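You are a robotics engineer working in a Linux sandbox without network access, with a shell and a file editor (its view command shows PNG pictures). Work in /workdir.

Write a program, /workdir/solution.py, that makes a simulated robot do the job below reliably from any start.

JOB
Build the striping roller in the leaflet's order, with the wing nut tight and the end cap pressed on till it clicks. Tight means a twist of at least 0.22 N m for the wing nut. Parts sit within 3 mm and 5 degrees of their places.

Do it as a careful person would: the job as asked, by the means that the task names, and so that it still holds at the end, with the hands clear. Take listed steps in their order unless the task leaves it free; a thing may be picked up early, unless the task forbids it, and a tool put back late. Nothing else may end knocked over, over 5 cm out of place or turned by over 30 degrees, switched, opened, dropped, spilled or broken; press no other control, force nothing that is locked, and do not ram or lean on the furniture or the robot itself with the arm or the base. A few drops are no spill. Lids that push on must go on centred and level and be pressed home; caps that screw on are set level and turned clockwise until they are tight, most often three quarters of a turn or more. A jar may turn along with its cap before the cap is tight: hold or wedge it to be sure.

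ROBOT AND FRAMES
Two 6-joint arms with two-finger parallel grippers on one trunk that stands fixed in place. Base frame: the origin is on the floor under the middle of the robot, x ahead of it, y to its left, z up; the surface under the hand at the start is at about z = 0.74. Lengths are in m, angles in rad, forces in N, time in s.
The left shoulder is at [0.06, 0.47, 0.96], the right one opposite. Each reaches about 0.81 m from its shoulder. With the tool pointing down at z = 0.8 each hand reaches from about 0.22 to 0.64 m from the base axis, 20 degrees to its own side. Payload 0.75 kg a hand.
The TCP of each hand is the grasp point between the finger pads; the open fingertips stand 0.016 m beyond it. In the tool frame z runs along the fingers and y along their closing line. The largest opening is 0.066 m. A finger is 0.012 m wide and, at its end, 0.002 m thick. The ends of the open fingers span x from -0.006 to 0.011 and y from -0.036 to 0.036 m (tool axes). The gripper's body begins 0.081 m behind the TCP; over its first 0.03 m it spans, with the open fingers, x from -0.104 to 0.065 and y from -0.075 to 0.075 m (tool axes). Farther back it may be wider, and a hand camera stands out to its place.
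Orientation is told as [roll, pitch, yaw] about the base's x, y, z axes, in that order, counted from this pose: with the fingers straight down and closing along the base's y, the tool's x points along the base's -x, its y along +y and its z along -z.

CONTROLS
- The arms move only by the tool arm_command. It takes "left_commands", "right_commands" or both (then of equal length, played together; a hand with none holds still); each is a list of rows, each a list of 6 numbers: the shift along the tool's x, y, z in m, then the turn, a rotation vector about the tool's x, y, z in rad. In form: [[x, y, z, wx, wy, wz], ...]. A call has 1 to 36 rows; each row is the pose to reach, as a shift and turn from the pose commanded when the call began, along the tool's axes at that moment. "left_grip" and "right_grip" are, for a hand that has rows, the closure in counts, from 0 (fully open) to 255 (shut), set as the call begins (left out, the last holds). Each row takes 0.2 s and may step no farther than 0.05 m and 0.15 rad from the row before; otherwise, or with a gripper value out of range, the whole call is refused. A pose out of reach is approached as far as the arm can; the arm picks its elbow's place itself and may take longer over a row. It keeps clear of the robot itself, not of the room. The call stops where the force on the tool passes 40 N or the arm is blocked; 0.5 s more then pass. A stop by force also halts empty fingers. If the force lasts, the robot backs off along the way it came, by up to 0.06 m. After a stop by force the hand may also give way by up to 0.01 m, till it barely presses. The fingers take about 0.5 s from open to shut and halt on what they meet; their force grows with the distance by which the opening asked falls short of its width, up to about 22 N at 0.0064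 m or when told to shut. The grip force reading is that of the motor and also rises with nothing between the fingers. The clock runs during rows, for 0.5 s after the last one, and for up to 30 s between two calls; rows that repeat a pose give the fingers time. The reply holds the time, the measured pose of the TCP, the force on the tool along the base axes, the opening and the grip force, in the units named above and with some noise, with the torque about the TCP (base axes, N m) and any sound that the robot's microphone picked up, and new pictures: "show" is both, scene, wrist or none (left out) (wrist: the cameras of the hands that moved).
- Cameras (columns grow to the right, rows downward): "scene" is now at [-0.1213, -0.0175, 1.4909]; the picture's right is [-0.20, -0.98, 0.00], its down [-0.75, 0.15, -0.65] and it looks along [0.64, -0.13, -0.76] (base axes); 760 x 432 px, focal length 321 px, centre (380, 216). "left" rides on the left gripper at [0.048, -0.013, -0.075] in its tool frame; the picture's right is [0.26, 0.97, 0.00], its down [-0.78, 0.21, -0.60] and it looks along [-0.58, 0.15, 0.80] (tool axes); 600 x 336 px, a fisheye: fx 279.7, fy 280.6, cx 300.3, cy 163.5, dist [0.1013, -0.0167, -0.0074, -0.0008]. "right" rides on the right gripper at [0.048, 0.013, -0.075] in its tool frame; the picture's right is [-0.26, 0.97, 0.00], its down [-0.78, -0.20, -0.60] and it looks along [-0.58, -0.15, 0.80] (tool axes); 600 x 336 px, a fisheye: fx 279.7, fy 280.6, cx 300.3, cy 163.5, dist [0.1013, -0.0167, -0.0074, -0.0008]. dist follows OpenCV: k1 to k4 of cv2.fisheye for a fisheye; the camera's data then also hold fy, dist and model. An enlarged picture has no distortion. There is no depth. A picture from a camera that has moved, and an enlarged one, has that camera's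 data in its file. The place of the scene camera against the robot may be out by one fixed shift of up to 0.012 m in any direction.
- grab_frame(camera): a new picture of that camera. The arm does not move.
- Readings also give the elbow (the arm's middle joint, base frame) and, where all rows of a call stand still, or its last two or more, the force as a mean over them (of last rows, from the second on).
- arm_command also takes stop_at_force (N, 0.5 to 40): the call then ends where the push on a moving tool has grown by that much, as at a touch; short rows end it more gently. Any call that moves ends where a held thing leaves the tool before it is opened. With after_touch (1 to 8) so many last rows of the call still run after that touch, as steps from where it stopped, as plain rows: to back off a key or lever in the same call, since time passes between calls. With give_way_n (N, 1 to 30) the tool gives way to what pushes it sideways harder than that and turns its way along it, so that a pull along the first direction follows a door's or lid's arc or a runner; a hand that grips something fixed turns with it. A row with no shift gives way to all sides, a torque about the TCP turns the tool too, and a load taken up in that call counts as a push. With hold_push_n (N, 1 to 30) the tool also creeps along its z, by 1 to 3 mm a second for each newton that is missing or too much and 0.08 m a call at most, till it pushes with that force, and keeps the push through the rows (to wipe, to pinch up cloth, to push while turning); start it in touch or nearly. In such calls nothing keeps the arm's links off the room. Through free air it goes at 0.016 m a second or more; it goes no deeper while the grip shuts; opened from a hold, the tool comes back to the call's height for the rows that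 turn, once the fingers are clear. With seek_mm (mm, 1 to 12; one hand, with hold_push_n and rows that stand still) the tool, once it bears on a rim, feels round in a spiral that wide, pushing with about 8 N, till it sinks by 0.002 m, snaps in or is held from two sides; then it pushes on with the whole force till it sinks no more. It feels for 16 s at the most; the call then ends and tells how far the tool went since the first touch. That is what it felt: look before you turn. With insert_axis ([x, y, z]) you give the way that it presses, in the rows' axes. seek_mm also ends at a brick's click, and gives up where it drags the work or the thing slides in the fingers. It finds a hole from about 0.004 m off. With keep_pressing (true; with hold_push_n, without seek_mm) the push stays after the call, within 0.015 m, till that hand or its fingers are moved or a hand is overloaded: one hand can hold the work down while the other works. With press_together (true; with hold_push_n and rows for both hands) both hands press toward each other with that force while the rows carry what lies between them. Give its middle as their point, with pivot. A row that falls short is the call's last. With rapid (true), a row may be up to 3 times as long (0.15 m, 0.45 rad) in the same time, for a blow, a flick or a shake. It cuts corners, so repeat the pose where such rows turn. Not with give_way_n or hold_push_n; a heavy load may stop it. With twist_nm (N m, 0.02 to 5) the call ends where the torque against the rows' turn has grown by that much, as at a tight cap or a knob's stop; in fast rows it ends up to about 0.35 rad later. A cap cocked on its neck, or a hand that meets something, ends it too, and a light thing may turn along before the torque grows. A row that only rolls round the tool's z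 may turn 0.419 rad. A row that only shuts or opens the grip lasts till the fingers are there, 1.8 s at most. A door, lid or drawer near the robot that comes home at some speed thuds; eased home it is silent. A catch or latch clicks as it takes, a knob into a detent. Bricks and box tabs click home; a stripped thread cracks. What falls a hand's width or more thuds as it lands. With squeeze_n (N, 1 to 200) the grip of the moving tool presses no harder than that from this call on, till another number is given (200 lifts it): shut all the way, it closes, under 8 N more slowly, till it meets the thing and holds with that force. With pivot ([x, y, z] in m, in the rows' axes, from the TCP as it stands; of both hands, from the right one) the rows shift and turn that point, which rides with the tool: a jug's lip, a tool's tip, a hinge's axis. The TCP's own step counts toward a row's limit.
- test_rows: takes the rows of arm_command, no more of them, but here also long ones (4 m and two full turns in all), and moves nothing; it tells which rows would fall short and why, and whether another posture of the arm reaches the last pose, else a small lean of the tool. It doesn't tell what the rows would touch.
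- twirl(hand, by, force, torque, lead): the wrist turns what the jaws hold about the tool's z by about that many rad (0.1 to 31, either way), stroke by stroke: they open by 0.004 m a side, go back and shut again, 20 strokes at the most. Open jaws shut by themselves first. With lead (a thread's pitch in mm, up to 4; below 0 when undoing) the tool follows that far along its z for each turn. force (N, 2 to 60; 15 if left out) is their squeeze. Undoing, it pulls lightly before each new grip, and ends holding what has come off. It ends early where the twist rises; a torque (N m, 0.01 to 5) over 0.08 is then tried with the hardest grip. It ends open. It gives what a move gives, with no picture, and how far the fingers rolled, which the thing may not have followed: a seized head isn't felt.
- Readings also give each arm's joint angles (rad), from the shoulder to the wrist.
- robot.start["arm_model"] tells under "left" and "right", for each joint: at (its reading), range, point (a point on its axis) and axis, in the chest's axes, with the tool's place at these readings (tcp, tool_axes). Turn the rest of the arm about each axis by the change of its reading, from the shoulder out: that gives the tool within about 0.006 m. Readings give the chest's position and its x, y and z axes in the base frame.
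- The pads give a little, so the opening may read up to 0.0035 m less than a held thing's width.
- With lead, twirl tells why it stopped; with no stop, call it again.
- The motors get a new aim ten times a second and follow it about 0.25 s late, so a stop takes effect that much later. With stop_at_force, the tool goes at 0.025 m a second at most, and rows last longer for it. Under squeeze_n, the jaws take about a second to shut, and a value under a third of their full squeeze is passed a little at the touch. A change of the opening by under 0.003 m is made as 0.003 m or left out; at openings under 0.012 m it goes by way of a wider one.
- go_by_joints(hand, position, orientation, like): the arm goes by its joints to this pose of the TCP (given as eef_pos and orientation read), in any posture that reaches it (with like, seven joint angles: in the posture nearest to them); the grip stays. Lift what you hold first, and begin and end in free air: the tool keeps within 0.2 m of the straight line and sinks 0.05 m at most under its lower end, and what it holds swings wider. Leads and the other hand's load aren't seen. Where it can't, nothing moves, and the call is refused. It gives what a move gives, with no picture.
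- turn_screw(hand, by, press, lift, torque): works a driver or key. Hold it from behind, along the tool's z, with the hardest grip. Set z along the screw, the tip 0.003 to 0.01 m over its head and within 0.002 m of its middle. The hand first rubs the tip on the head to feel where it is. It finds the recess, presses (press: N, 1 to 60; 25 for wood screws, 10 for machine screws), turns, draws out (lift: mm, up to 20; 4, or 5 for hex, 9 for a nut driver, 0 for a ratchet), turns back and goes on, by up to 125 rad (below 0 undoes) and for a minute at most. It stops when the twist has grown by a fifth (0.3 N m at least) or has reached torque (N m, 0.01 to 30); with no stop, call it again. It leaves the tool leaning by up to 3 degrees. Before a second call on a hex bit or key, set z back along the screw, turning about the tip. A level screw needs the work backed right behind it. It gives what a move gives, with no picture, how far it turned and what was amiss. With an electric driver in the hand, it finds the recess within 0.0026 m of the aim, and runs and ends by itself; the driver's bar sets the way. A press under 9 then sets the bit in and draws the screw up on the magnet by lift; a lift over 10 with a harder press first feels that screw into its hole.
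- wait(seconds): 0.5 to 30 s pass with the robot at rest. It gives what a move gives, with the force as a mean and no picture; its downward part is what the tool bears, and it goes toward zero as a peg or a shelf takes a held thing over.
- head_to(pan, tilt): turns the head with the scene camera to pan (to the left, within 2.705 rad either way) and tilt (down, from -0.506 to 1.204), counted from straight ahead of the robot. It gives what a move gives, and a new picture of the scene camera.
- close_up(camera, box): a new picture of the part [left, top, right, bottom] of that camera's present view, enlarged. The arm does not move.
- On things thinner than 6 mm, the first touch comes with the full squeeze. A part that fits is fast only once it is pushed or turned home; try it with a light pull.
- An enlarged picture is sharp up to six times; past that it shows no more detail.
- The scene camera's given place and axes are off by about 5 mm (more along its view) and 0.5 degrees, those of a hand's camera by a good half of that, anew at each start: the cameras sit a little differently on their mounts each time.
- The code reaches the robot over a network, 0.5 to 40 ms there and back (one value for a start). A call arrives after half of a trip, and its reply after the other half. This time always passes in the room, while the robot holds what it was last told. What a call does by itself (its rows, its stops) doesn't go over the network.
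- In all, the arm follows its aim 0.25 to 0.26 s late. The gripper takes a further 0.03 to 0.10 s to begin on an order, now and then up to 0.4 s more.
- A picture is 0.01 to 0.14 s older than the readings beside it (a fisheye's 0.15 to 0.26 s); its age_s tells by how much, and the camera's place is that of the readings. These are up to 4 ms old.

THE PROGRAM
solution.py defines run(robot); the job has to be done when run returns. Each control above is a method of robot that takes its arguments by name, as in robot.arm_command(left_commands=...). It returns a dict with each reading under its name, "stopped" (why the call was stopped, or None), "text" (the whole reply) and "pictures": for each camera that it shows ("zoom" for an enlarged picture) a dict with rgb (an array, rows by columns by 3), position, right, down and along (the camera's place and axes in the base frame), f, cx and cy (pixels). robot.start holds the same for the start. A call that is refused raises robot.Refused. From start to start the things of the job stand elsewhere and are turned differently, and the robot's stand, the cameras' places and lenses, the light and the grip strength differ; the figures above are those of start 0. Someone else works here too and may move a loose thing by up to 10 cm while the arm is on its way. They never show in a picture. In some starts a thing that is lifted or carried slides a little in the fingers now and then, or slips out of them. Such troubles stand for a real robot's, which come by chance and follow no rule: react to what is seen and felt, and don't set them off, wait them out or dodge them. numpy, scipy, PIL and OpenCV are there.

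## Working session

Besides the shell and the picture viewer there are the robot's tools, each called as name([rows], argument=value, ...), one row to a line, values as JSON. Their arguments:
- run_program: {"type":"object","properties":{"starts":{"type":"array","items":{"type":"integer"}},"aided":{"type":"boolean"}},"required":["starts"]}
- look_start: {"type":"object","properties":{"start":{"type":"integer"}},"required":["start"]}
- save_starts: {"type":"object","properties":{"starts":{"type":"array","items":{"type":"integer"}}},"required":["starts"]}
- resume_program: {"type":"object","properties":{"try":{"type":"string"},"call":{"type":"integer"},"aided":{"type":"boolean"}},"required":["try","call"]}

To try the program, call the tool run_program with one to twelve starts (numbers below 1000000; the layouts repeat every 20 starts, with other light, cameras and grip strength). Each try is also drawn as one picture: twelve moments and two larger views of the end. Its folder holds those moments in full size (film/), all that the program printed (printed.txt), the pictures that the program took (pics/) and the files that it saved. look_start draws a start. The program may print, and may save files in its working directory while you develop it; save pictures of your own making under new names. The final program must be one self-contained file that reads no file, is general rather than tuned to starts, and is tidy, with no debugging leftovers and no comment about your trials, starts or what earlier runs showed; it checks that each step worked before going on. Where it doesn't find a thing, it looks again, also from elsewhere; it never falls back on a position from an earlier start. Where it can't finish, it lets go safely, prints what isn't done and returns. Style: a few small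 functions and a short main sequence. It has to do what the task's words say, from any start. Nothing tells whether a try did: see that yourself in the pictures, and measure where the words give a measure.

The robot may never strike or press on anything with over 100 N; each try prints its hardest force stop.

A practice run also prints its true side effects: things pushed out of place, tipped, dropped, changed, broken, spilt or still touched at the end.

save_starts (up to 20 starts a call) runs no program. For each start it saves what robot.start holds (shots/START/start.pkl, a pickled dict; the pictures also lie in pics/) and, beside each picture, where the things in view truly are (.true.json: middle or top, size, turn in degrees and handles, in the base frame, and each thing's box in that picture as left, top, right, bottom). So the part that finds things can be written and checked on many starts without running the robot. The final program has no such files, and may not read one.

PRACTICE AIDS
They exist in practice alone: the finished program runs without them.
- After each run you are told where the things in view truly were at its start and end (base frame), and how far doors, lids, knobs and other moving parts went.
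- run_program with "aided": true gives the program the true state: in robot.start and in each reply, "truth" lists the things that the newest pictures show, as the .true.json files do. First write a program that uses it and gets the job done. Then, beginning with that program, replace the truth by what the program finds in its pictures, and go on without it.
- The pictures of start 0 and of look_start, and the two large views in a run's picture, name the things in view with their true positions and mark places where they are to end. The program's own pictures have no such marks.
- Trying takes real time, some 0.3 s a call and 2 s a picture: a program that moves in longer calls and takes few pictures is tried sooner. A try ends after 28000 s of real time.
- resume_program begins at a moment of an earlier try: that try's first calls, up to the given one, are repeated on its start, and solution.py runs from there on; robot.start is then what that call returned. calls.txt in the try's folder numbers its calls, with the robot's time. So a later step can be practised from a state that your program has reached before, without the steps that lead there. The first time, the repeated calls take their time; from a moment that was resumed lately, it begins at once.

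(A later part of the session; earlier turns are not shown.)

run_program(starts=[63,64,65,66,67,68,69,70,71,72,73,74], aided=true)

```text
start 63: the program ran to its end; ended at 1815 s after 1339 calls; force stops 0; side effects: none; picture: runs/045_start63/film.png
truly, at the start (base frame, m): end disc middle [0.541, 0.18, 0.756], turned -135.0 degrees; narrow foam ring middle [0.658, 0.191, 0.757], turned -135.0 degrees; short spacer middle [0.59, 0.23, 0.756], turned -135.0 degrees; narrow foam ring middle [0.714, 0.247, 0.757], turned -135.0 degrees; long spacer middle [0.336, -0.025, 0.76], turned -135.0 degrees; wide foam ring middle [0.318, -0.148, 0.765], turned -135.0 degrees; long spacer middle [0.29, -0.071, 0.76], turned -135.0 degrees; narrow foam ring middle [0.375, -0.092, 0.757], turned -135.0 degrees; short spacer middle [0.636, 0.276, 0.756], turned -135.0 degrees; narrow foam ring middle [0.689, 0.329, 0.757], turned -135.0 degrees; end disc middle [0.385, 0.025, 0.756], turned -135.0 degrees; wing nut middle [0.488, 0.127, 0.76], turned -135.0 degrees; end cap middle [0.431, 0.071, 0.76], turned -135.0 degrees; roller frame middle [0.541, -0.103, 0.84], turned -135.0 degrees; roller parts board middle [0.544, 0.021, 0.789], turned -135.0 degrees
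truly, at the end (base frame, m): end disc middle [0.605, -0.039, 0.896], turned -167.0 degrees; narrow foam ring middle [0.605, -0.039, 0.866], turned -169.0 degrees; short spacer middle [0.605, -0.039, 0.787], turned -121.0 degrees; narrow foam ring middle [0.605, -0.039, 0.886], turned 170.0 degrees; long spacer middle [0.605, -0.039, 0.811], turned -132.0 degrees; wide foam ring middle [0.605, -0.039, 0.832], turned -143.0 degrees; long spacer middle [0.605, -0.039, 0.853], turned -93.0 degrees; narrow foam ring middle [0.605, -0.039, 0.777], turned -140.0 degrees; short spacer middle [0.605, -0.039, 0.876], turned 179.0 degrees; narrow foam ring middle [0.605, -0.039, 0.797], turned 167.0 degrees; end disc middle [0.604, -0.039, 0.768], turned -166.0 degrees; wing nut middle [0.604, -0.039, 0.908], turned 38.0 degrees; end cap middle [0.604, -0.039, 0.926], turned -149.0 degrees; striped cloth middle [0.644, -0.595, 0.766], its own corners [[0.602, -0.541, 0.741], [0.556, -0.676, 0.741], [0.563, -0.645, 0.797], [0.777, -0.5, 0.741]], 18% lying open; roller frame middle [0.541, -0.103, 0.84], turned -135.0 degrees
The wing nut bears 0.45 N m.
The roller is built.

start 64: the program ran to its end; ended at 2079 s after 1581 calls; force stops 0; side effects: none; picture: runs/045_start64/film.png
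truly, at the start (base frame, m): end disc middle [0.541, 0.181, 0.756], turned -135.0 degrees; narrow foam ring middle [0.658, 0.191, 0.757], turned -135.0 degrees; short spacer middle [0.59, 0.23, 0.756], turned -135.0 degrees; narrow foam ring middle [0.714, 0.248, 0.757], turned -135.0 degrees; long spacer middle [0.336, -0.025, 0.76], turned -135.0 degrees; wide foam ring middle [0.318, -0.148, 0.765], turned -135.0 degrees; long spacer middle [0.29, -0.071, 0.76], turned -135.0 degrees; narrow foam ring middle [0.375, -0.092, 0.757], turned -135.0 degrees; short spacer middle [0.636, 0.276, 0.756], turned -135.0 degrees; narrow foam ring middle [0.689, 0.329, 0.757], turned -135.0 degrees; end disc middle [0.385, 0.025, 0.756], turned -135.0 degrees; wing nut middle [0.488, 0.127, 0.76], turned -135.0 degrees; end cap middle [0.431, 0.071, 0.76], turned -135.0 degrees; roller frame middle [0.541, -0.102, 0.84], turned -135.0 degrees; roller parts board middle [0.544, 0.021, 0.789], turned -135.0 degrees
truly, at the end (base frame, m): end disc middle [0.604, -0.04, 0.896], turned -165.0 degrees; narrow foam ring middle [0.604, -0.039, 0.866], turned -168.0 degrees; short spacer middle [0.604, -0.039, 0.787], turned -169.0 degrees; narrow foam ring middle [0.604, -0.04, 0.886], turned 173.0 degrees; long spacer middle [0.605, -0.039, 0.811], turned -128.0 degrees; wide foam ring middle [0.605, -0.039, 0.832], turned -135.0 degrees; long spacer middle [0.605, -0.039, 0.853], turned -130.0 degrees; narrow foam ring middle [0.604, -0.039, 0.777], turned -145.0 degrees; short spacer middle [0.604, -0.039, 0.876], turned -178.0 degrees; narrow foam ring middle [0.605, -0.039, 0.797], turned 167.0 degrees; end disc middle [0.604, -0.039, 0.768], turned 174.0 degrees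; wing nut middle [0.605, -0.04, 0.908], turned 43.0 degrees; end cap middle [0.605, -0.04, 0.926], turned -140.0 degrees; striped cloth middle [0.644, -0.595, 0.766], its own corners [[0.602, -0.541, 0.741], [0.556, -0.676, 0.741], [0.563, -0.645, 0.797], [0.777, -0.5, 0.741]], 18% lying open; roller frame middle [0.541, -0.103, 0.84], turned -135.0 degrees
The wing nut bears 0.38 N m.
The roller is built.

start 65: the program ran to its end; ended at 1816 s after 1303 calls; force stops 0; side effects: none; picture: runs/045_start65/film.png
truly, at the start (base frame, m): end disc middle [0.541, 0.181, 0.756], turned -135.0 degrees; narrow foam ring middle [0.658, 0.191, 0.757], turned -135.0 degrees; short spacer middle [0.59, 0.23, 0.756], turned -135.0 degrees; narrow foam ring middle [0.714, 0.248, 0.757], turned -135.0 degrees; long spacer middle [0.336, -0.025, 0.76], turned -135.0 degrees; wide foam ring middle [0.318, -0.148, 0.765], turned -135.0 degrees; long spacer middle [0.29, -0.071, 0.76], turned -135.0 degrees; narrow foam ring middle [0.375, -0.092, 0.757], turned -135.0 degrees; short spacer middle [0.636, 0.276, 0.756], turned -135.0 degrees; narrow foam ring middle [0.689, 0.329, 0.757], turned -135.0 degrees; end disc middle [0.385, 0.025, 0.756], turned -135.0 degrees; wing nut middle [0.488, 0.127, 0.76], turned -135.0 degrees; end cap middle [0.431, 0.071, 0.76], turned -135.0 degrees; roller frame middle [0.541, -0.102, 0.84], turned -135.0 degrees; roller parts board middle [0.544, 0.021, 0.789], turned -135.0 degrees
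truly, at the end (base frame, m): end disc middle [0.604, -0.039, 0.896], turned -170.0 degrees; narrow foam ring middle [0.605, -0.039, 0.866], turned 175.0 degrees; short spacer middle [0.605, -0.039, 0.787], turned 180.0 degrees; narrow foam ring middle [0.605, -0.039, 0.886], turned 163.0 degrees; long spacer middle [0.605, -0.039, 0.811], turned -144.0 degrees; wide foam ring middle [0.605, -0.039, 0.832], turned -145.0 degrees; long spacer middle [0.604, -0.039, 0.853], turned -145.0 degrees; narrow foam ring middle [0.605, -0.039, 0.777], turned -135.0 degrees; short spacer middle [0.605, -0.039, 0.876], turned 169.0 degrees; narrow foam ring middle [0.605, -0.039, 0.797], turned 176.0 degrees; end disc middle [0.605, -0.038, 0.768], turned -156.0 degrees; wing nut middle [0.604, -0.038, 0.908], turned 26.0 degrees; end cap middle [0.604, -0.038, 0.926], turned -157.0 degrees; striped cloth middle [0.644, -0.595, 0.766], its own corners [[0.602, -0.541, 0.741], [0.556, -0.676, 0.741], [0.563, -0.645, 0.797], [0.777, -0.5, 0.741]], 18% lying open; roller frame middle [0.541, -0.102, 0.84], turned -135.0 degrees
The wing nut bears 0.34 N m.
The roller is built.

start 66: the program ran to its end; ended at 1859 s after 1388 calls; force stops 0; side effects: none; picture: runs/045_start66/film.png
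truly, at the start (base frame, m): end disc middle [0.541, 0.181, 0.756], turned -135.0 degrees; narrow foam ring middle [0.658, 0.191, 0.757], turned -135.0 degrees; short spacer middle [0.59, 0.23, 0.756], turned -135.0 degrees; narrow foam ring middle [0.714, 0.248, 0.757], turned -135.0 degrees; long spacer middle [0.336, -0.025, 0.76], turned -135.0 degrees; wide foam ring middle [0.318, -0.148, 0.765], turned -135.0 degrees; long spacer middle [0.29, -0.071, 0.76], turned -135.0 degrees; narrow foam ring middle [0.375, -0.092, 0.757], turned -135.0 degrees; short spacer middle [0.636, 0.276, 0.756], turned -135.0 degrees; narrow foam ring middle [0.689, 0.329, 0.757], turned -135.0 degrees; end disc middle [0.385, 0.025, 0.756], turned -135.0 degrees; wing nut middle [0.488, 0.127, 0.76], turned -135.0 degrees; end cap middle [0.431, 0.071, 0.76], turned -135.0 degrees; roller frame middle [0.541, -0.102, 0.84], turned -135.0 degrees; roller parts board middle [0.544, 0.021, 0.789], turned -135.0 degrees
truly, at the end (base frame, m): end disc middle [0.604, -0.039, 0.896], turned 161.0 degrees; narrow foam ring middle [0.605, -0.039, 0.866], turned 165.0 degrees; short spacer middle [0.605, -0.039, 0.787], turned 165.0 degrees; narrow foam ring middle [0.605, -0.039, 0.886], turned 164.0 degrees; long spacer middle [0.604, -0.039, 0.811], turned -147.0 degrees; wide foam ring middle [0.605, -0.039, 0.832], turned -142.0 degrees; long spacer middle [0.605, -0.039, 0.853], turned -147.0 degrees; narrow foam ring middle [0.604, -0.039, 0.777], turned -141.0 degrees; short spacer middle [0.605, -0.039, 0.876], turned 157.0 degrees; narrow foam ring middle [0.605, -0.039, 0.797], turned 162.0 degrees; end disc middle [0.604, -0.039, 0.768], turned -161.0 degrees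; wing nut middle [0.605, -0.039, 0.908], turned 25.0 degrees; end cap middle [0.605, -0.039, 0.926], turned -160.0 degrees; striped cloth middle [0.644, -0.595, 0.766], its own corners [[0.602, -0.541, 0.741], [0.556, -0.676, 0.741], [0.563, -0.645, 0.797], [0.777, -0.5, 0.741]], 18% lying open; roller frame middle [0.541, -0.103, 0.84], turned -135.0 degrees
The wing nut bears 0.36 N m.
The roller is built.

start 67: the program ran to its end; ended at 1800 s after 1339 calls; force stops 0; side effects: none; picture: runs/045_start67/film.png
truly, at the start (base frame, m): end disc middle [0.541, 0.181, 0.756], turned -135.0 degrees; narrow foam ring middle [0.658, 0.191, 0.757], turned -135.0 degrees; short spacer middle [0.59, 0.23, 0.756], turned -135.0 degrees; narrow foam ring middle [0.714, 0.248, 0.757], turned -135.0 degrees; long spacer middle [0.336, -0.025, 0.76], turned -135.0 degrees; wide foam ring middle [0.318, -0.148, 0.765], turned -135.0 degrees; long spacer middle [0.29, -0.071, 0.76], turned -135.0 degrees; narrow foam ring middle [0.375, -0.092, 0.757], turned -135.0 degrees; short spacer middle [0.636, 0.276, 0.756], turned -135.0 degrees; narrow foam ring middle [0.689, 0.329, 0.757], turned -135.0 degrees; end disc middle [0.385, 0.025, 0.756], turned -135.0 degrees; wing nut middle [0.488, 0.127, 0.76], turned -135.0 degrees; end cap middle [0.431, 0.071, 0.76], turned -135.0 degrees; roller frame middle [0.541, -0.102, 0.84], turned -135.0 degrees; roller parts board middle [0.544, 0.021, 0.789], turned -135.0 degrees
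truly, at the end (base frame, m): end disc middle [0.605, -0.039, 0.896], turned -167.0 degrees; narrow foam ring middle [0.605, -0.039, 0.866], turned -170.0 degrees; short spacer middle [0.605, -0.039, 0.787], turned -175.0 degrees; narrow foam ring middle [0.605, -0.039, 0.886], turned 162.0 degrees; long spacer middle [0.605, -0.039, 0.811], turned -131.0 degrees; wide foam ring middle [0.605, -0.039, 0.832], turned -138.0 degrees; long spacer middle [0.605, -0.039, 0.853], turned -161.0 degrees; narrow foam ring middle [0.605, -0.039, 0.797], turned -139.0 degrees; short spacer middle [0.605, -0.039, 0.876], turned 173.0 degrees; narrow foam ring middle [0.605, -0.039, 0.777], turned 170.0 degrees; end disc middle [0.605, -0.039, 0.768], turned -154.0 degrees; wing nut middle [0.605, -0.039, 0.908], turned 41.0 degrees; end cap middle [0.605, -0.039, 0.926], turned -152.0 degrees; striped cloth middle [0.644, -0.595, 0.766], its own corners [[0.602, -0.541, 0.741], [0.556, -0.676, 0.741], [0.563, -0.645, 0.797], [0.777, -0.5, 0.741]], 18% lying open; roller frame middle [0.541, -0.103, 0.84], turned -135.0 degrees
The wing nut bears 0.40 N m.
The roller is built.

start 68: the program ran to its end; ended at 1794 s after 1289 calls; force stops 0; side effects: none; picture: runs/045_start68/film.png
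truly, at the start (base frame, m): end disc middle [0.541, 0.181, 0.756], turned -135.0 degrees; narrow foam ring middle [0.658, 0.191, 0.757], turned -135.0 degrees; short spacer middle [0.59, 0.23, 0.756], turned -135.0 degrees; narrow foam ring middle [0.714, 0.248, 0.757], turned -135.0 degrees; long spacer middle [0.336, -0.025, 0.76], turned -135.0 degrees; wide foam ring middle [0.318, -0.148, 0.765], turned -135.0 degrees; long spacer middle [0.29, -0.071, 0.76], turned -135.0 degrees; narrow foam ring middle [0.375, -0.092, 0.757], turned -135.0 degrees; short spacer middle [0.636, 0.276, 0.756], turned -135.0 degrees; narrow foam ring middle [0.689, 0.329, 0.757], turned -135.0 degrees; end disc middle [0.385, 0.025, 0.756], turned -135.0 degrees; wing nut middle [0.488, 0.127, 0.76], turned -135.0 degrees; end cap middle [0.431, 0.071, 0.76], turned -135.0 degrees; roller frame middle [0.541, -0.102, 0.84], turned -135.0 degrees; roller parts board middle [0.544, 0.021, 0.789], turned -135.0 degrees
truly, at the end (base frame, m): end disc middle [0.605, -0.039, 0.896], turned 175.0 degrees; narrow foam ring middle [0.605, -0.038, 0.866], turned 176.0 degrees; short spacer middle [0.606, -0.038, 0.787], turned 170.0 degrees; narrow foam ring middle [0.605, -0.039, 0.886], turned 164.0 degrees; long spacer middle [0.605, -0.038, 0.811], turned -139.0 degrees; wide foam ring middle [0.605, -0.038, 0.832], turned -130.0 degrees; long spacer middle [0.605, -0.038, 0.853], turned -139.0 degrees; narrow foam ring middle [0.605, -0.038, 0.777], turned -135.0 degrees; short spacer middle [0.605, -0.038, 0.876], turned 168.0 degrees; narrow foam ring middle [0.605, -0.038, 0.797], turned 155.0 degrees; end disc middle [0.605, -0.038, 0.768], turned -165.0 degrees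; wing nut middle [0.605, -0.038, 0.908], turned 24.0 degrees; end cap middle [0.605, -0.038, 0.926], turned -157.0 degrees; striped cloth middle [0.644, -0.595, 0.766], its own corners [[0.602, -0.541, 0.741], [0.556, -0.676, 0.741], [0.563, -0.645, 0.797], [0.777, -0.5, 0.741]], 18% lying open; roller frame middle [0.541, -0.102, 0.84], turned -135.0 degrees
The wing nut bears 0.31 N m.
The roller is built.

start 69: the program ran to its end; ended at 1657 s after 1225 calls; force stops 0; side effects: none; picture: runs/045_start69/film.png
truly, at the start (base frame, m): end disc middle [0.541, 0.18, 0.756], turned -135.0 degrees; narrow foam ring middle [0.658, 0.191, 0.757], turned -135.0 degrees; short spacer middle [0.59, 0.23, 0.756], turned -135.0 degrees; narrow foam ring middle [0.714, 0.247, 0.757], turned -135.0 degrees; long spacer middle [0.336, -0.025, 0.76], turned -135.0 degrees; wide foam ring middle [0.318, -0.148, 0.765], turned -135.0 degrees; long spacer middle [0.29, -0.071, 0.76], turned -135.0 degrees; narrow foam ring middle [0.375, -0.092, 0.757], turned -135.0 degrees; short spacer middle [0.636, 0.276, 0.756], turned -135.0 degrees; narrow foam ring middle [0.689, 0.329, 0.757], turned -135.0 degrees; end disc middle [0.385, 0.025, 0.756], turned -135.0 degrees; wing nut middle [0.488, 0.127, 0.76], turned -135.0 degrees; end cap middle [0.431, 0.071, 0.76], turned -135.0 degrees; roller frame middle [0.541, -0.103, 0.84], turned -135.0 degrees; roller parts board middle [0.544, 0.021, 0.789], turned -135.0 degrees
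truly, at the end (base frame, m): end disc middle [0.606, -0.04, 0.896], turned -166.0 degrees; narrow foam ring middle [0.605, -0.04, 0.866], turned 178.0 degrees; short spacer middle [0.605, -0.04, 0.787], turned -171.0 degrees; narrow foam ring middle [0.606, -0.04, 0.886], turned 164.0 degrees; long spacer middle [0.605, -0.039, 0.811], turned -145.0 degrees; wide foam ring middle [0.605, -0.04, 0.832], turned -152.0 degrees; long spacer middle [0.605, -0.04, 0.853], turned -144.0 degrees; narrow foam ring middle [0.605, -0.04, 0.797], turned -132.0 degrees; short spacer middle [0.605, -0.04, 0.876], turned 175.0 degrees; narrow foam ring middle [0.605, -0.039, 0.777], turned 174.0 degrees; end disc middle [0.605, -0.039, 0.768], turned 174.0 degrees; wing nut middle [0.605, -0.04, 0.908], turned 33.0 degrees; end cap middle [0.605, -0.04, 0.926], turned -154.0 degrees; striped cloth middle [0.644, -0.595, 0.766], its own corners [[0.602, -0.541, 0.741], [0.556, -0.676, 0.741], [0.563, -0.645, 0.797], [0.777, -0.5, 0.741]], 18% lying open; roller frame middle [0.541, -0.103, 0.84], turned -135.0 degrees
The wing nut bears 0.40 N m.
The roller is built.

start 70: the program ran to its end; ended at 2135 s after 1715 calls; force stops 0; side effects: none; picture: runs/045_start70/film.png
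truly, at the start (base frame, m): end disc middle [0.541, 0.18, 0.756], turned -135.0 degrees; narrow foam ring middle [0.658, 0.191, 0.757], turned -135.0 degrees; short spacer middle [0.59, 0.23, 0.756], turned -135.0 degrees; narrow foam ring middle [0.714, 0.247, 0.757], turned -135.0 degrees; long spacer middle [0.336, -0.025, 0.76], turned -135.0 degrees; wide foam ring middle [0.318, -0.148, 0.765], turned -135.0 degrees; long spacer middle [0.29, -0.071, 0.76], turned -135.0 degrees; narrow foam ring middle [0.375, -0.092, 0.757], turned -135.0 degrees; short spacer middle [0.636, 0.276, 0.756], turned -135.0 degrees; narrow foam ring middle [0.689, 0.329, 0.757], turned -135.0 degrees; end disc middle [0.385, 0.025, 0.756], turned -135.0 degrees; wing nut middle [0.488, 0.127, 0.76], turned -135.0 degrees; end cap middle [0.431, 0.071, 0.76], turned -135.0 degrees; roller frame middle [0.541, -0.103, 0.84], turned -135.0 degrees; roller parts board middle [0.544, 0.021, 0.789], turned -135.0 degrees
truly, at the end (base frame, m): end disc middle [0.604, -0.039, 0.896], turned -165.0 degrees; narrow foam ring middle [0.604, -0.04, 0.866], turned -166.0 degrees; short spacer middle [0.605, -0.04, 0.787], turned -178.0 degrees; narrow foam ring middle [0.604, -0.039, 0.886], turned 161.0 degrees; long spacer middle [0.604, -0.04, 0.811], turned -164.0 degrees; wide foam ring middle [0.604, -0.04, 0.832], turned -134.0 degrees; long spacer middle [0.604, -0.04, 0.853], turned -141.0 degrees; narrow foam ring middle [0.605, -0.04, 0.777], turned -126.0 degrees; short spacer middle [0.604, -0.039, 0.876], turned 173.0 degrees; narrow foam ring middle [0.604, -0.04, 0.797], turned 167.0 degrees; end disc middle [0.604, -0.039, 0.768], turned -168.0 degrees; wing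 nut middle [0.604, -0.039, 0.908], turned 23.0 degrees; end cap middle [0.604, -0.039, 0.926], turned -152.0 degrees; striped cloth middle [0.644, -0.595, 0.766], its own corners [[0.602, -0.541, 0.741], [0.556, -0.676, 0.741], [0.563, -0.645, 0.797], [0.777, -0.5, 0.741]], 18% lying open; roller frame middle [0.541, -0.103, 0.84], turned -135.0 degrees
The wing nut bears 0.31 N m.
The roller is built.

start 71: the program ran to its end; ended at 1742 s after 1217 calls; force stops 0; side effects: none; picture: runs/045_start71/film.png
truly, at the start (base frame, m): end disc middle [0.541, 0.181, 0.756], turned -135.0 degrees; narrow foam ring middle [0.658, 0.191, 0.757], turned -135.0 degrees; short spacer middle [0.59, 0.23, 0.756], turned -135.0 degrees; narrow foam ring middle [0.714, 0.248, 0.757], turned -135.0 degrees; long spacer middle [0.336, -0.025, 0.76], turned -135.0 degrees; wide foam ring middle [0.318, -0.148, 0.765], turned -135.0 degrees; long spacer middle [0.29, -0.071, 0.76], turned -135.0 degrees; narrow foam ring middle [0.375, -0.092, 0.757], turned -135.0 degrees; short spacer middle [0.636, 0.276, 0.756], turned -135.0 degrees; narrow foam ring middle [0.689, 0.329, 0.757], turned -135.0 degrees; end disc middle [0.385, 0.025, 0.756], turned -135.0 degrees; wing nut middle [0.488, 0.127, 0.76], turned -135.0 degrees; end cap middle [0.431, 0.071, 0.76], turned -135.0 degrees; roller frame middle [0.541, -0.102, 0.84], turned -135.0 degrees; roller parts board middle [0.544, 0.021, 0.789], turned -135.0 degrees
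truly, at the end (base frame, m): end disc middle [0.605, -0.04, 0.896], turned -166.0 degrees; narrow foam ring middle [0.605, -0.04, 0.866], turned 176.0 degrees; short spacer middle [0.605, -0.039, 0.787], turned 149.0 degrees; narrow foam ring middle [0.605, -0.04, 0.886], turned 168.0 degrees; long spacer middle [0.605, -0.039, 0.811], turned -88.0 degrees; wide foam ring middle [0.605, -0.04, 0.832], turned -138.0 degrees; long spacer middle [0.605, -0.04, 0.853], turned -174.0 degrees; narrow foam ring middle [0.605, -0.039, 0.797], turned -139.0 degrees; short spacer middle [0.605, -0.04, 0.876], turned 179.0 degrees; narrow foam ring middle [0.605, -0.039, 0.777], turned 158.0 degrees; end disc middle [0.605, -0.038, 0.768], turned -164.0 degrees; wing nut middle [0.605, -0.04, 0.908], turned 40.0 degrees; end cap middle [0.605, -0.04, 0.926], turned -153.0 degrees; striped cloth middle [0.644, -0.595, 0.766], its own corners [[0.602, -0.541, 0.741], [0.556, -0.676, 0.741], [0.563, -0.645, 0.797], [0.777, -0.5, 0.741]], 18% lying open; roller frame middle [0.541, -0.103, 0.84], turned -135.0 degrees
The wing nut bears 0.45 N m.
The roller is built.

start 72: the program ran to its end; ended at 1685 s after 1175 calls; force stops 0; side effects: none; picture: runs/045_start72/film.png
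truly, at the start (base frame, m): end disc middle [0.541, 0.181, 0.756], turned -135.0 degrees; narrow foam ring middle [0.658, 0.191, 0.757], turned -135.0 degrees; short spacer middle [0.59, 0.23, 0.756], turned -135.0 degrees; narrow foam ring middle [0.714, 0.248, 0.757], turned -135.0 degrees; long spacer middle [0.336, -0.025, 0.76], turned -135.0 degrees; wide foam ring middle [0.318, -0.148, 0.765], turned -135.0 degrees; long spacer middle [0.29, -0.071, 0.76], turned -135.0 degrees; narrow foam ring middle [0.375, -0.092, 0.757], turned -135.0 degrees; short spacer middle [0.636, 0.276, 0.756], turned -135.0 degrees; narrow foam ring middle [0.689, 0.329, 0.757], turned -135.0 degrees; end disc middle [0.385, 0.025, 0.756], turned -135.0 degrees; wing nut middle [0.488, 0.127, 0.76], turned -135.0 degrees; end cap middle [0.431, 0.071, 0.76], turned -135.0 degrees; roller frame middle [0.541, -0.102, 0.84], turned -135.0 degrees; roller parts board middle [0.544, 0.021, 0.789], turned -135.0 degrees
truly, at the end (base frame, m): end disc middle [0.605, -0.04, 0.896], turned -168.0 degrees; narrow foam ring middle [0.606, -0.04, 0.866], turned -168.0 degrees; short spacer middle [0.605, -0.039, 0.787], turned -175.0 degrees; narrow foam ring middle [0.605, -0.04, 0.886], turned 164.0 degrees; long spacer middle [0.606, -0.04, 0.811], turned -133.0 degrees; wide foam ring middle [0.606, -0.04, 0.832], turned -136.0 degrees; long spacer middle [0.606, -0.04, 0.853], turned -157.0 degrees; narrow foam ring middle [0.605, -0.039, 0.777], turned -137.0 degrees; short spacer middle [0.606, -0.04, 0.876], turned 172.0 degrees; narrow foam ring middle [0.606, -0.04, 0.797], turned 145.0 degrees; end disc middle [0.605, -0.039, 0.768], turned -154.0 degrees; wing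 nut middle [0.605, -0.039, 0.908], turned 27.0 degrees; end cap middle [0.605, -0.039, 0.926], turned -151.0 degrees; striped cloth middle [0.644, -0.595, 0.766], its own corners [[0.602, -0.541, 0.741], [0.556, -0.676, 0.741], [0.563, -0.645, 0.797], [0.777, -0.5, 0.741]], 18% lying open; roller frame middle [0.541, -0.103, 0.84], turned -135.0 degrees
The wing nut bears 0.30 N m.
The roller is built.

start 73: the program ran to its end; ended at 1549 s after 1097 calls; force stops 0; side effects: none; picture: runs/045_start73/film.png
truly, at the start (base frame, m): end disc middle [0.541, 0.181, 0.756], turned -135.0 degrees; narrow foam ring middle [0.658, 0.191, 0.757], turned -135.0 degrees; short spacer middle [0.59, 0.23, 0.756], turned -135.0 degrees; narrow foam ring middle [0.714, 0.248, 0.757], turned -135.0 degrees; long spacer middle [0.336, -0.025, 0.76], turned -135.0 degrees; wide foam ring middle [0.318, -0.148, 0.765], turned -135.0 degrees; long spacer middle [0.29, -0.071, 0.76], turned -135.0 degrees; narrow foam ring middle [0.375, -0.092, 0.757], turned -135.0 degrees; short spacer middle [0.636, 0.276, 0.756], turned -135.0 degrees; narrow foam ring middle [0.689, 0.329, 0.757], turned -135.0 degrees; end disc middle [0.385, 0.025, 0.756], turned -135.0 degrees; wing nut middle [0.488, 0.127, 0.76], turned -135.0 degrees; end cap middle [0.431, 0.071, 0.76], turned -135.0 degrees; roller frame middle [0.541, -0.102, 0.84], turned -135.0 degrees; roller parts board middle [0.544, 0.021, 0.789], turned -135.0 degrees
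truly, at the end (base frame, m): end disc middle [0.604, -0.038, 0.896], turned -169.0 degrees; narrow foam ring middle [0.604, -0.039, 0.866], turned -178.0 degrees; short spacer middle [0.605, -0.039, 0.787], turned -129.0 degrees; narrow foam ring middle [0.604, -0.039, 0.886], turned 165.0 degrees; long spacer middle [0.605, -0.039, 0.811], turned -124.0 degrees; wide foam ring middle [0.605, -0.039, 0.832], turned -132.0 degrees; long spacer middle [0.604, -0.039, 0.853], turned -135.0 degrees; narrow foam ring middle [0.604, -0.039, 0.777], turned -137.0 degrees; short spacer middle [0.604, -0.039, 0.876], turned 168.0 degrees; narrow foam ring middle [0.605, -0.039, 0.797], turned 161.0 degrees; end disc middle [0.604, -0.039, 0.768], turned -175.0 degrees; wing nut middle [0.604, -0.038, 0.908], turned 26.0 degrees; end cap middle [0.604, -0.038, 0.926], turned -154.0 degrees; striped cloth middle [0.644, -0.595, 0.766], its own corners [[0.602, -0.541, 0.741], [0.556, -0.676, 0.741], [0.563, -0.645, 0.797], [0.777, -0.5, 0.741]], 18% lying open; roller frame middle [0.541, -0.102, 0.84], turned -135.0 degrees
The wing nut bears 0.31 N m.
The roller is built.

start 74: the program ran to its end; ended at 1549 s after 1114 calls; force stops 0; side effects: none; picture: runs/045_start74/film.png
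truly, at the start (base frame, m): end disc middle [0.541, 0.181, 0.756], turned -135.0 degrees; narrow foam ring middle [0.658, 0.191, 0.757], turned -135.0 degrees; short spacer middle [0.59, 0.23, 0.756], turned -135.0 degrees; narrow foam ring middle [0.714, 0.248, 0.757], turned -135.0 degrees; long spacer middle [0.336, -0.025, 0.76], turned -135.0 degrees; wide foam ring middle [0.318, -0.148, 0.765], turned -135.0 degrees; long spacer middle [0.29, -0.071, 0.76], turned -135.0 degrees; narrow foam ring middle [0.375, -0.092, 0.757], turned -135.0 degrees; short spacer middle [0.636, 0.276, 0.756], turned -135.0 degrees; narrow foam ring middle [0.689, 0.329, 0.757], turned -135.0 degrees; end disc middle [0.385, 0.025, 0.756], turned -135.0 degrees; wing nut middle [0.488, 0.127, 0.76], turned -135.0 degrees; end cap middle [0.431, 0.071, 0.76], turned -135.0 degrees; roller frame middle [0.541, -0.102, 0.84], turned -135.0 degrees; roller parts board middle [0.544, 0.021, 0.789], turned -135.0 degrees
truly, at the end (base frame, m): end disc middle [0.605, -0.04, 0.896], turned 162.0 degrees; narrow foam ring middle [0.605, -0.04, 0.866], turned 164.0 degrees; short spacer middle [0.605, -0.04, 0.787], turned -151.0 degrees; narrow foam ring middle [0.605, -0.04, 0.886], turned 163.0 degrees; long spacer middle [0.605, -0.04, 0.811], turned -174.0 degrees; wide foam ring middle [0.605, -0.04, 0.832], turned -155.0 degrees; long spacer middle [0.605, -0.04, 0.853], turned -168.0 degrees; narrow foam ring middle [0.605, -0.04, 0.777], turned -131.0 degrees; short spacer middle [0.605, -0.04, 0.876], turned 171.0 degrees; narrow foam ring middle [0.605, -0.04, 0.797], turned 171.0 degrees; end disc middle [0.605, -0.039, 0.768], turned -154.0 degrees; wing nut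 middle [0.605, -0.039, 0.908], turned 25.0 degrees; end cap middle [0.605, -0.039, 0.926], turned -157.0 degrees; striped cloth middle [0.644, -0.595, 0.766], its own corners [[0.602, -0.541, 0.741], [0.556, -0.676, 0.741], [0.563, -0.645, 0.797], [0.777, -0.5, 0.741]], 18% lying open; roller frame middle [0.541, -0.103, 0.84], turned -135.0 degrees
The wing nut bears 0.46 N m.
The roller is built.
```

```bash
cd /workdir; for s in 63 64 65 66 67 68 69 70 71 72 73 74; do echo "== $s"; f=runs/045_start$s/log.txt; grep -E "VARIANT|HITCH|>>|SWUNG" $f | cut -c1-190; awk '/POINT wing nut/{f=1} /start_nut/{f=0} f' $f | grep gauge | tail -1 | sed 's/.* e /   e /'; grep see_nut $f | head -1 | sed 's/.*wings/   wings/'; grep "stroke.*True" $f | sed 's/np.float64//g' | cut -c1-80 | tail -3; grep " push" $f | tail -2 | head -1 | cut -c1-120; done
```

```text
== 63
VARIANT 2 4
   >> 333 None ['heard: thud'] [-3.6, -2.5, 0.4] [0.09, -0.14, 0.0]
   >> 513 None ['heard: thud'] [0.1, 0.0, 1.9] [0.04, 0.0, -0.01]
   SWUNG ([0.606, -0.04, 0.924], 1, 74.0) [ 33.4521  53.5055  39.0718  22.16    52.8224 -41.4821]
   >> 1331 None ['heard: snap'] [0.7, 0.7, 14.7] [0.29, -0.34, -0.01]
   e [0.2, -0.5] gap -12.6 lean [0.2, 0.2] ([0.604, -0.039, 0.923], 1, 53.0)
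   wings 40 gap 7.0 ([0.605, -0.04, 0.916], 0, 74.0)
  #1261 t1705 stroke f542 [] True ((-38.0), (0.15312695045766783))
  #1273 t1727 stroke f546 [] True ((-38.0), (0.18928802694046173))
  #1281 t1742 stroke f550 [] True ((-24.0), (0.4512617638835691))
  #1331 t1799 push f568 [] [  1.  -2. -20.] [ 0.6037 -0.0361  0.9369] 0.0143 [0.7, 0.7, 14.7]
== 64
VARIANT 3 2
  #203 t252 first_look HITCH the short spacer was not found fits 64 [0.34, 0.38]
  #203 t252 pick HITCH the short spacer was not found fits 64 [0.34, 0.38]
   >> 602 None ['heard: thud'] [-2.3, -2.9, 1.3] [0.17, -0.03, 0.02]
VARIANT forced hitch
   SWUNG ([0.605, -0.04, 0.926], 2, 75.0) [ 36.061   50.98    43.781   14.3974  47.5142 -32.7159]
  #1539 t2012 gauge HITCH the end cap cannot be made out over the axle fits 687 [0.67, 0.92, 0.62]
   >> 1576 None ['heard: snap'] [-5.1, -4.1, 0.9] [0.05, -0.16, 0.0]
   e [0.4, 0.3] gap -13.5 lean [0.6, 0.5] ([0.604, -0.039, 0.923], 2, 61.0)
   wings 41 gap 7.1 ([0.605, -0.039, 0.916], 0, 75.0)
  #1474 t1925 stroke f650 [] True ((-38.0), (0.16851686097610333))
  #1488 t1947 stroke f658 [] True ((-38.0), (0.1739151973119808))
  #1500 t1964 stroke f674 [] True ((-17.0), (0.3817187845859477))
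  #1574 t2065 push f690 [] [  2.  -4. -30.] [ 0.6008 -0.0316  0.9305] 0.0144 [3.1, 2.8, 27.5]
== 65
VARIANT 0 0
   >> 81 None ['heard: thud'] [2.8, 0.7, 2.7] [-0.04, 0.14, 0.01]
   >> 151 None ['heard: thud'] [-8.1, -4.5, -0.4] [0.07, -0.15, -0.01]
   >> 225 None ['heard: thud'] [-0.9, -0.9, 1.7] [0.04, 0.08, 0.02]
   SWUNG ([0.605, -0.04, 0.916], 1, 60.0) [ 32.7223  49.5239  48.4051  26.5296  44.9611 -37.8725]
VARIANT forced hitch
VARIANT weak press
   >> 1296 None ['heard: snap'] [7.7, 5.4, 19.0] [-0.12, 0.04, 0.03]
   e [1.0, -0.2] gap -11.9 lean [-0.3, 0.6] ([0.605, -0.04, 0.924], 1, 57.0)
   wings 22 gap 7.1 ([0.605, -0.04, 0.916], 0, 60.0)
  #1106 t1554 stroke f472 [] True ((-38.0), (0.1511388955791694))
  #1118 t1577 stroke f476 [] True ((-38.0), (0.1301261331506537))
  #1130 t1600 stroke f480 [] True ((-38.0), (0.3414777678543766))
  #1296 t1800 push f528 [] [  0.  -0. -20.] [ 0.6026 -0.0407  0.9379] 0.0143 [7.7, 5.4, 19.0]
== 66
VARIANT 0 2
   >> 62 None ['heard: thud'] [12.8, 10.1, -1.2] [-0.08, 0.15, -0.02]
VARIANT forced hitch
   SWUNG ([0.605, -0.04, 0.916], 1, 54.0) [ 29.9959  50.0899  48.3738  38.601   46.6393 -50.0765]
  #1190 t1529 see_nut HITCH the wing nut is not seen on the axle fits 450 [0.34, 0.35, 0.34, 0.37, 0.41, 0.37]
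VARIANT weak press
   >> 1381 None ['heard: snap'] [4.3, 3.7, 12.4] [-0.13, 0.1, 0.02]
   e [-1.0, 0.2] gap -6.4 lean [0.7, -0.1] ([0.604, -0.039, 0.929], 1, 50.0)
   wings 13 gap 7.1 ([0.605, -0.04, 0.916], 0, 54.0)
  #1290 t1727 stroke f555 [] True ((-38.0), (0.15850949773190826))
  #1302 t1748 stroke f559 [] True ((-38.0), (0.13109111246259122))
  #1314 t1770 stroke f563 [] True ((-38.0), (0.3573410378275411))
  #1381 t1844 push f589 [] [ -0.   1. -10.] [ 0.603  -0.046   0.9406] 0.0144 [4.3, 3.7, 12.4]
== 67
VARIANT 3 5
   >> 103 None ['heard: thud'] [0.2, 0.6, 0.0] [-0.01, 0.08, -0.02]
   >> 190 None ['heard: thud'] [1.2, 1.4, 2.3] [-0.16, 0.14, 0.02]
   >> 273 None ['heard: thud'] [-4.5, -1.7, 1.6] [0.09, -0.17, -0.01]
   >> 387 None ['heard: thud'] [5.8, 4.9, 1.3] [-0.22, 0.12, 0.02]
   SWUNG ([0.605, -0.039, 0.923], 1, 80.0) [ 31.0506  51.9784  43.2004  33.5875  51.1348 -50.4203]
   >> 1332 None ['heard: snap'] [7.7, 6.7, 20.4] [-0.03, 0.09, 0.0]
   e [0.4, 0.1] gap -8.8 lean [0.7, -0.1] ([0.603, -0.039, 0.927], 0, 50.0)
   wings 40 gap 7.1 ([0.604, -0.039, 0.916], 0, 80.0)
  #1269 t1697 stroke f512 [] True ((-38.0), (0.20100359215516214))
  #1281 t1718 stroke f516 [] True ((-38.0), (0.19999512491469706))
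  #1289 t1734 stroke f520 [] True ((-24.0), (0.4010846194228172))
  #1332 t1785 push f536 [] [ -0.  -0. -20.] [ 0.6035 -0.0386  0.9382] 0.0144 [7.7, 6.7, 20.4]
== 68
VARIANT 3 3
   >> 85 None ['heard: thud'] [1.5, 0.5, 4.2] [-0.1, 0.2, -0.01]
  #102 t131 pick HITCH the narrow ring is no longer seen where it was fits 28 [0.81, 0.12, 0.54, 0.13, 0.22]
VARIANT forced hitch
   SWUNG ([0.606, -0.04, 0.916], 1, 45.0) [ 28.8312  53.7936  39.4354  36.7268  55.7144 -51.7954]
   >> 1282 None ['heard: snap'] [-0.6, 0.1, 20.2] [-0.13, -0.14, 0.02]
   e [-0.6, -0.1] gap -8.8 lean [0.4, -0.2] ([0.604, -0.038, 0.927], 0, 42.0)
   wings 8 gap 6.9 ([0.605, -0.04, 0.916], 0, 45.0)
  #1206 t1676 stroke f534 [] True ((-38.0), (0.2049783508280025))
  #1218 t1698 stroke f538 [] True ((-38.0), (0.1500940200894554))
  #1230 t1719 stroke f542 [] True ((-38.0), (0.3107735921760053))
  #1282 t1780 push f561 [] [ -1.   1. -22.] [ 0.6089 -0.0523  0.9399] 0.0144 [-0.6, 0.1, 20.2]
== 69
VARIANT 2 5
   >> 64 None ['heard: thud'] [-4.9, -4.5, 0.6] [0.1, -0.08, 0.0]
   >> 278 None ['heard: thud'] [-1.7, -2.3, 1.7] [0.07, -0.02, -0.02]
   SWUNG ([0.605, -0.04, 0.916], 1, 69.0) [ 30.4015  51.7334  44.0682  34.4926  50.2293 -47.0971]
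   >> 1218 None ['heard: snap'] [3.3, 2.5, 14.4] [0.07, -0.08, -0.06]
   e [-0.2, -0.2] gap -10.5 lean [-1.7, 0.2] ([0.604, -0.039, 0.925], 2, 49.0)
   wings 30 gap 7.2 ([0.605, -0.04, 0.916], 0, 69.0)
  #1116 t1518 stroke f468 [] True ((-38.0), (0.12414206440285865))
  #1128 t1541 stroke f472 [] True ((-38.0), (0.1456389571735534))
  #1138 t1560 stroke f476 [] True ((-31.0), (0.40017262397901127))
  #1218 t1642 push f507 [] [ -0.   0. -15.] [ 0.6049 -0.0453  0.9424] 0.0144 [3.3, 2.5, 14.4]
== 70
VARIANT 1 4
   >> 109 None ['heard: thud'] [-4.7, -2.8, 1.2] [0.08, -0.2, -0.01]
   >> 189 None ['heard: thud'] [3.2, 3.0, 2.6] [-0.17, 0.13, -0.03]
   >> 449 None ['heard: thud'] [-1.9, -2.4, 2.0] [0.04, 0.03, 0.02]
   SWUNG ([0.605, -0.041, 0.916], 1, 48.0) [ 30.6288  53.0335  42.079   34.5013  52.0331 -53.2278]
  #1589 t1981 find_axle HITCH the axle was not found fits 712 [0.53, 0.45, 0.44, 0.49]
  #1625 t2017 gauge HITCH the end cap cannot be made out over the axle fits 735 [0.75, 0.78, 0.62]
  #1656 t2060 find_axle HITCH the axle was not found fits 738 [0.62, 0.47, 0.32]
  #1664 t2070 find_axle HITCH the axle was not found fits 741 [0.36]
   >> 1708 None ['heard: snap'] [1.0, 0.9, 19.4] [0.07, -0.1, 0.06]
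   e [-0.3, 0.2] gap -7.4 lean [1.0, 0.6] ([0.605, -0.04, 0.928], 1, 45.0)
   wings 11 gap 7.4 ([0.605, -0.04, 0.916], 0, 48.0)
  #1295 t1676 stroke f637 [] True ((-38.0), (0.17759990642613335))
  #1307 t1698 stroke f641 [] True ((-38.0), (0.19885663206012463))
  #1319 t1720 stroke f645 [] True ((-38.0), (0.30526345958419787))
  #1708 t2121 push f758 [] [  0.  -1. -22.] [ 0.599  -0.0369  0.9422] 0.0144 [1.0, 0.9, 19.4]
== 71
VARIANT 1 5
   >> 337 None ['heard: thud'] [-3.2, -1.9, 1.8] [0.05, -0.16, 0.02]
   SWUNG ([0.603, -0.04, 0.923], 0, 76.0) [ 33.3509  48.0098  49.8858  23.7909  43.1916 -35.0077]
   >> 1209 None ['heard: snap'] [-3.1, -2.3, 17.1] [0.13, -0.35, -0.05]
   e [0.8, -0.4] gap -8.3 lean [0.2, 0.3] ([0.603, -0.039, 0.928], 0, 58.0)
   wings 40 gap 7.1 ([0.604, -0.039, 0.916], 0, 78.0)
  #1139 t1628 stroke f501 [] True ((-38.0), (0.1419429137735071))
  #1151 t1650 stroke f505 [] True ((-38.0), (0.19127155120541076))
  #1159 t1667 stroke f509 [] True ((-24.0), (0.45235835762312293))
  #1209 t1726 push f525 [] [ -0.  -0. -22.] [ 0.6055 -0.0455  0.9353] 0.0144 [-3.1, -2.3, 17.1]
== 72
VARIANT 1 0
   >> 204 None ['heard: thud'] [-2.5, -2.0, 1.5] [0.0, 0.03, 0.0]
   SWUNG ([0.606, -0.04, 0.916], 1, 61.0) [ 32.0422  53.817   40.0094  28.8772  53.0097 -44.5188]
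   >> 1167 None ['heard: snap'] [-1.3, 0.5, 14.6] [0.23, -0.28, -0.02]
   e [-0.6, -0.2] gap -5.4 lean [1.5, 0.2] ([0.604, -0.039, 0.93], 1, 50.0)
   wings 23 gap 7.1 ([0.605, -0.04, 0.916], 0, 61.0)
  #1101 t1573 stroke f472 [] True ((-38.0), (0.12036544922391773))
  #1113 t1596 stroke f476 [] True ((-38.0), (0.07208138744280693))
  #1125 t1618 stroke f480 [] True ((-38.0), (0.30309598829196377))
  #1167 t1669 push f496 [] [  0.  -1. -17.] [ 0.6004 -0.0379  0.9353] 0.0145 [-1.3, 0.5, 14.6]
== 73
VARIANT 0 5
   >> 61 None ['heard: thud'] [2.5, 1.6, 2.0] [-0.03, 0.12, 0.02]
   >> 143 None ['heard: thud'] [-9.1, -8.4, 0.0] [0.1, -0.04, 0.07]
   >> 279 None ['heard: thud'] [-3.9, -3.1, 1.6] [0.01, -0.11, -0.01]
  #531 t677 pick HITCH the narrow ring is no longer seen where it was fits 164 [0.82, 0.07, 0.22]
   SWUNG ([0.604, -0.041, 0.917], 1, 50.0) [ 29.5303  54.7296  38.286   37.7024  55.7012 -53.2851]
VARIANT weak press
   >> 1086 None ['heard: snap'] [-2.4, -0.4, 16.9] [0.22, -0.24, 0.03]
   e [1.6, 0.2] gap -6.4 lean [-6.2, 1.3] ([0.604, -0.039, 0.929], 2, 14.0)
   wings 10 gap 7.2 ([0.604, -0.039, 0.916], 0, 50.0)
  #1000 t1413 stroke f442 [] True ((-38.0), (0.1740276258434548))
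  #1012 t1434 stroke f446 [] True ((-38.0), (0.14865817859187588))
  #1024 t1456 stroke f450 [] True ((-38.0), (0.30951920760422386))
  #1086 t1531 push f466 [] [ -1.   1. -20.] [ 0.6014 -0.0407  0.9427] 0.0143 [-2.4, -0.4, 16.9]
== 74
VARIANT 1 2
   >> 130 None ['heard: thud'] [1.2, 0.5, 2.2] [-0.05, 0.17, -0.01]
   >> 222 None ['heard: thud'] [-2.2, -1.9, 1.3] [0.12, -0.12, -0.01]
  #467 t568 pick HITCH the narrow ring is no longer seen where it was fits 163 [0.73, 0.06, 0.18]
VARIANT forced hitch
   SWUNG ([0.602, -0.038, 0.918], 1, 68.0) [ 29.4365  53.3195  41.733   39.8231  53.9826 -60.7908]
   >> 1107 None ['heard: snap'] [11.7, 9.1, 19.1] [-0.09, -0.01, 0.05]
   e [0.0, -0.6] gap -4.8 lean [-1.2, 0.3] ([0.603, -0.038, 0.931], 0, 34.0)
   wings 18 gap 7.0 ([0.604, -0.038, 0.916], 0, 56.0)
  #1031 t1428 stroke f541 [] True ((-38.0), (0.14896808341839368))
  #1043 t1450 stroke f545 [] True ((-38.0), (0.18815448049328334))
  #1055 t1472 stroke f549 [] True ((-38.0), (0.45903676783491293))
  #1107 t1534 push f568 [] [  0.  -0. -22.] [ 0.6006 -0.0394  0.9456] 0.0143 [11.7, 9.1, 19.1]
```

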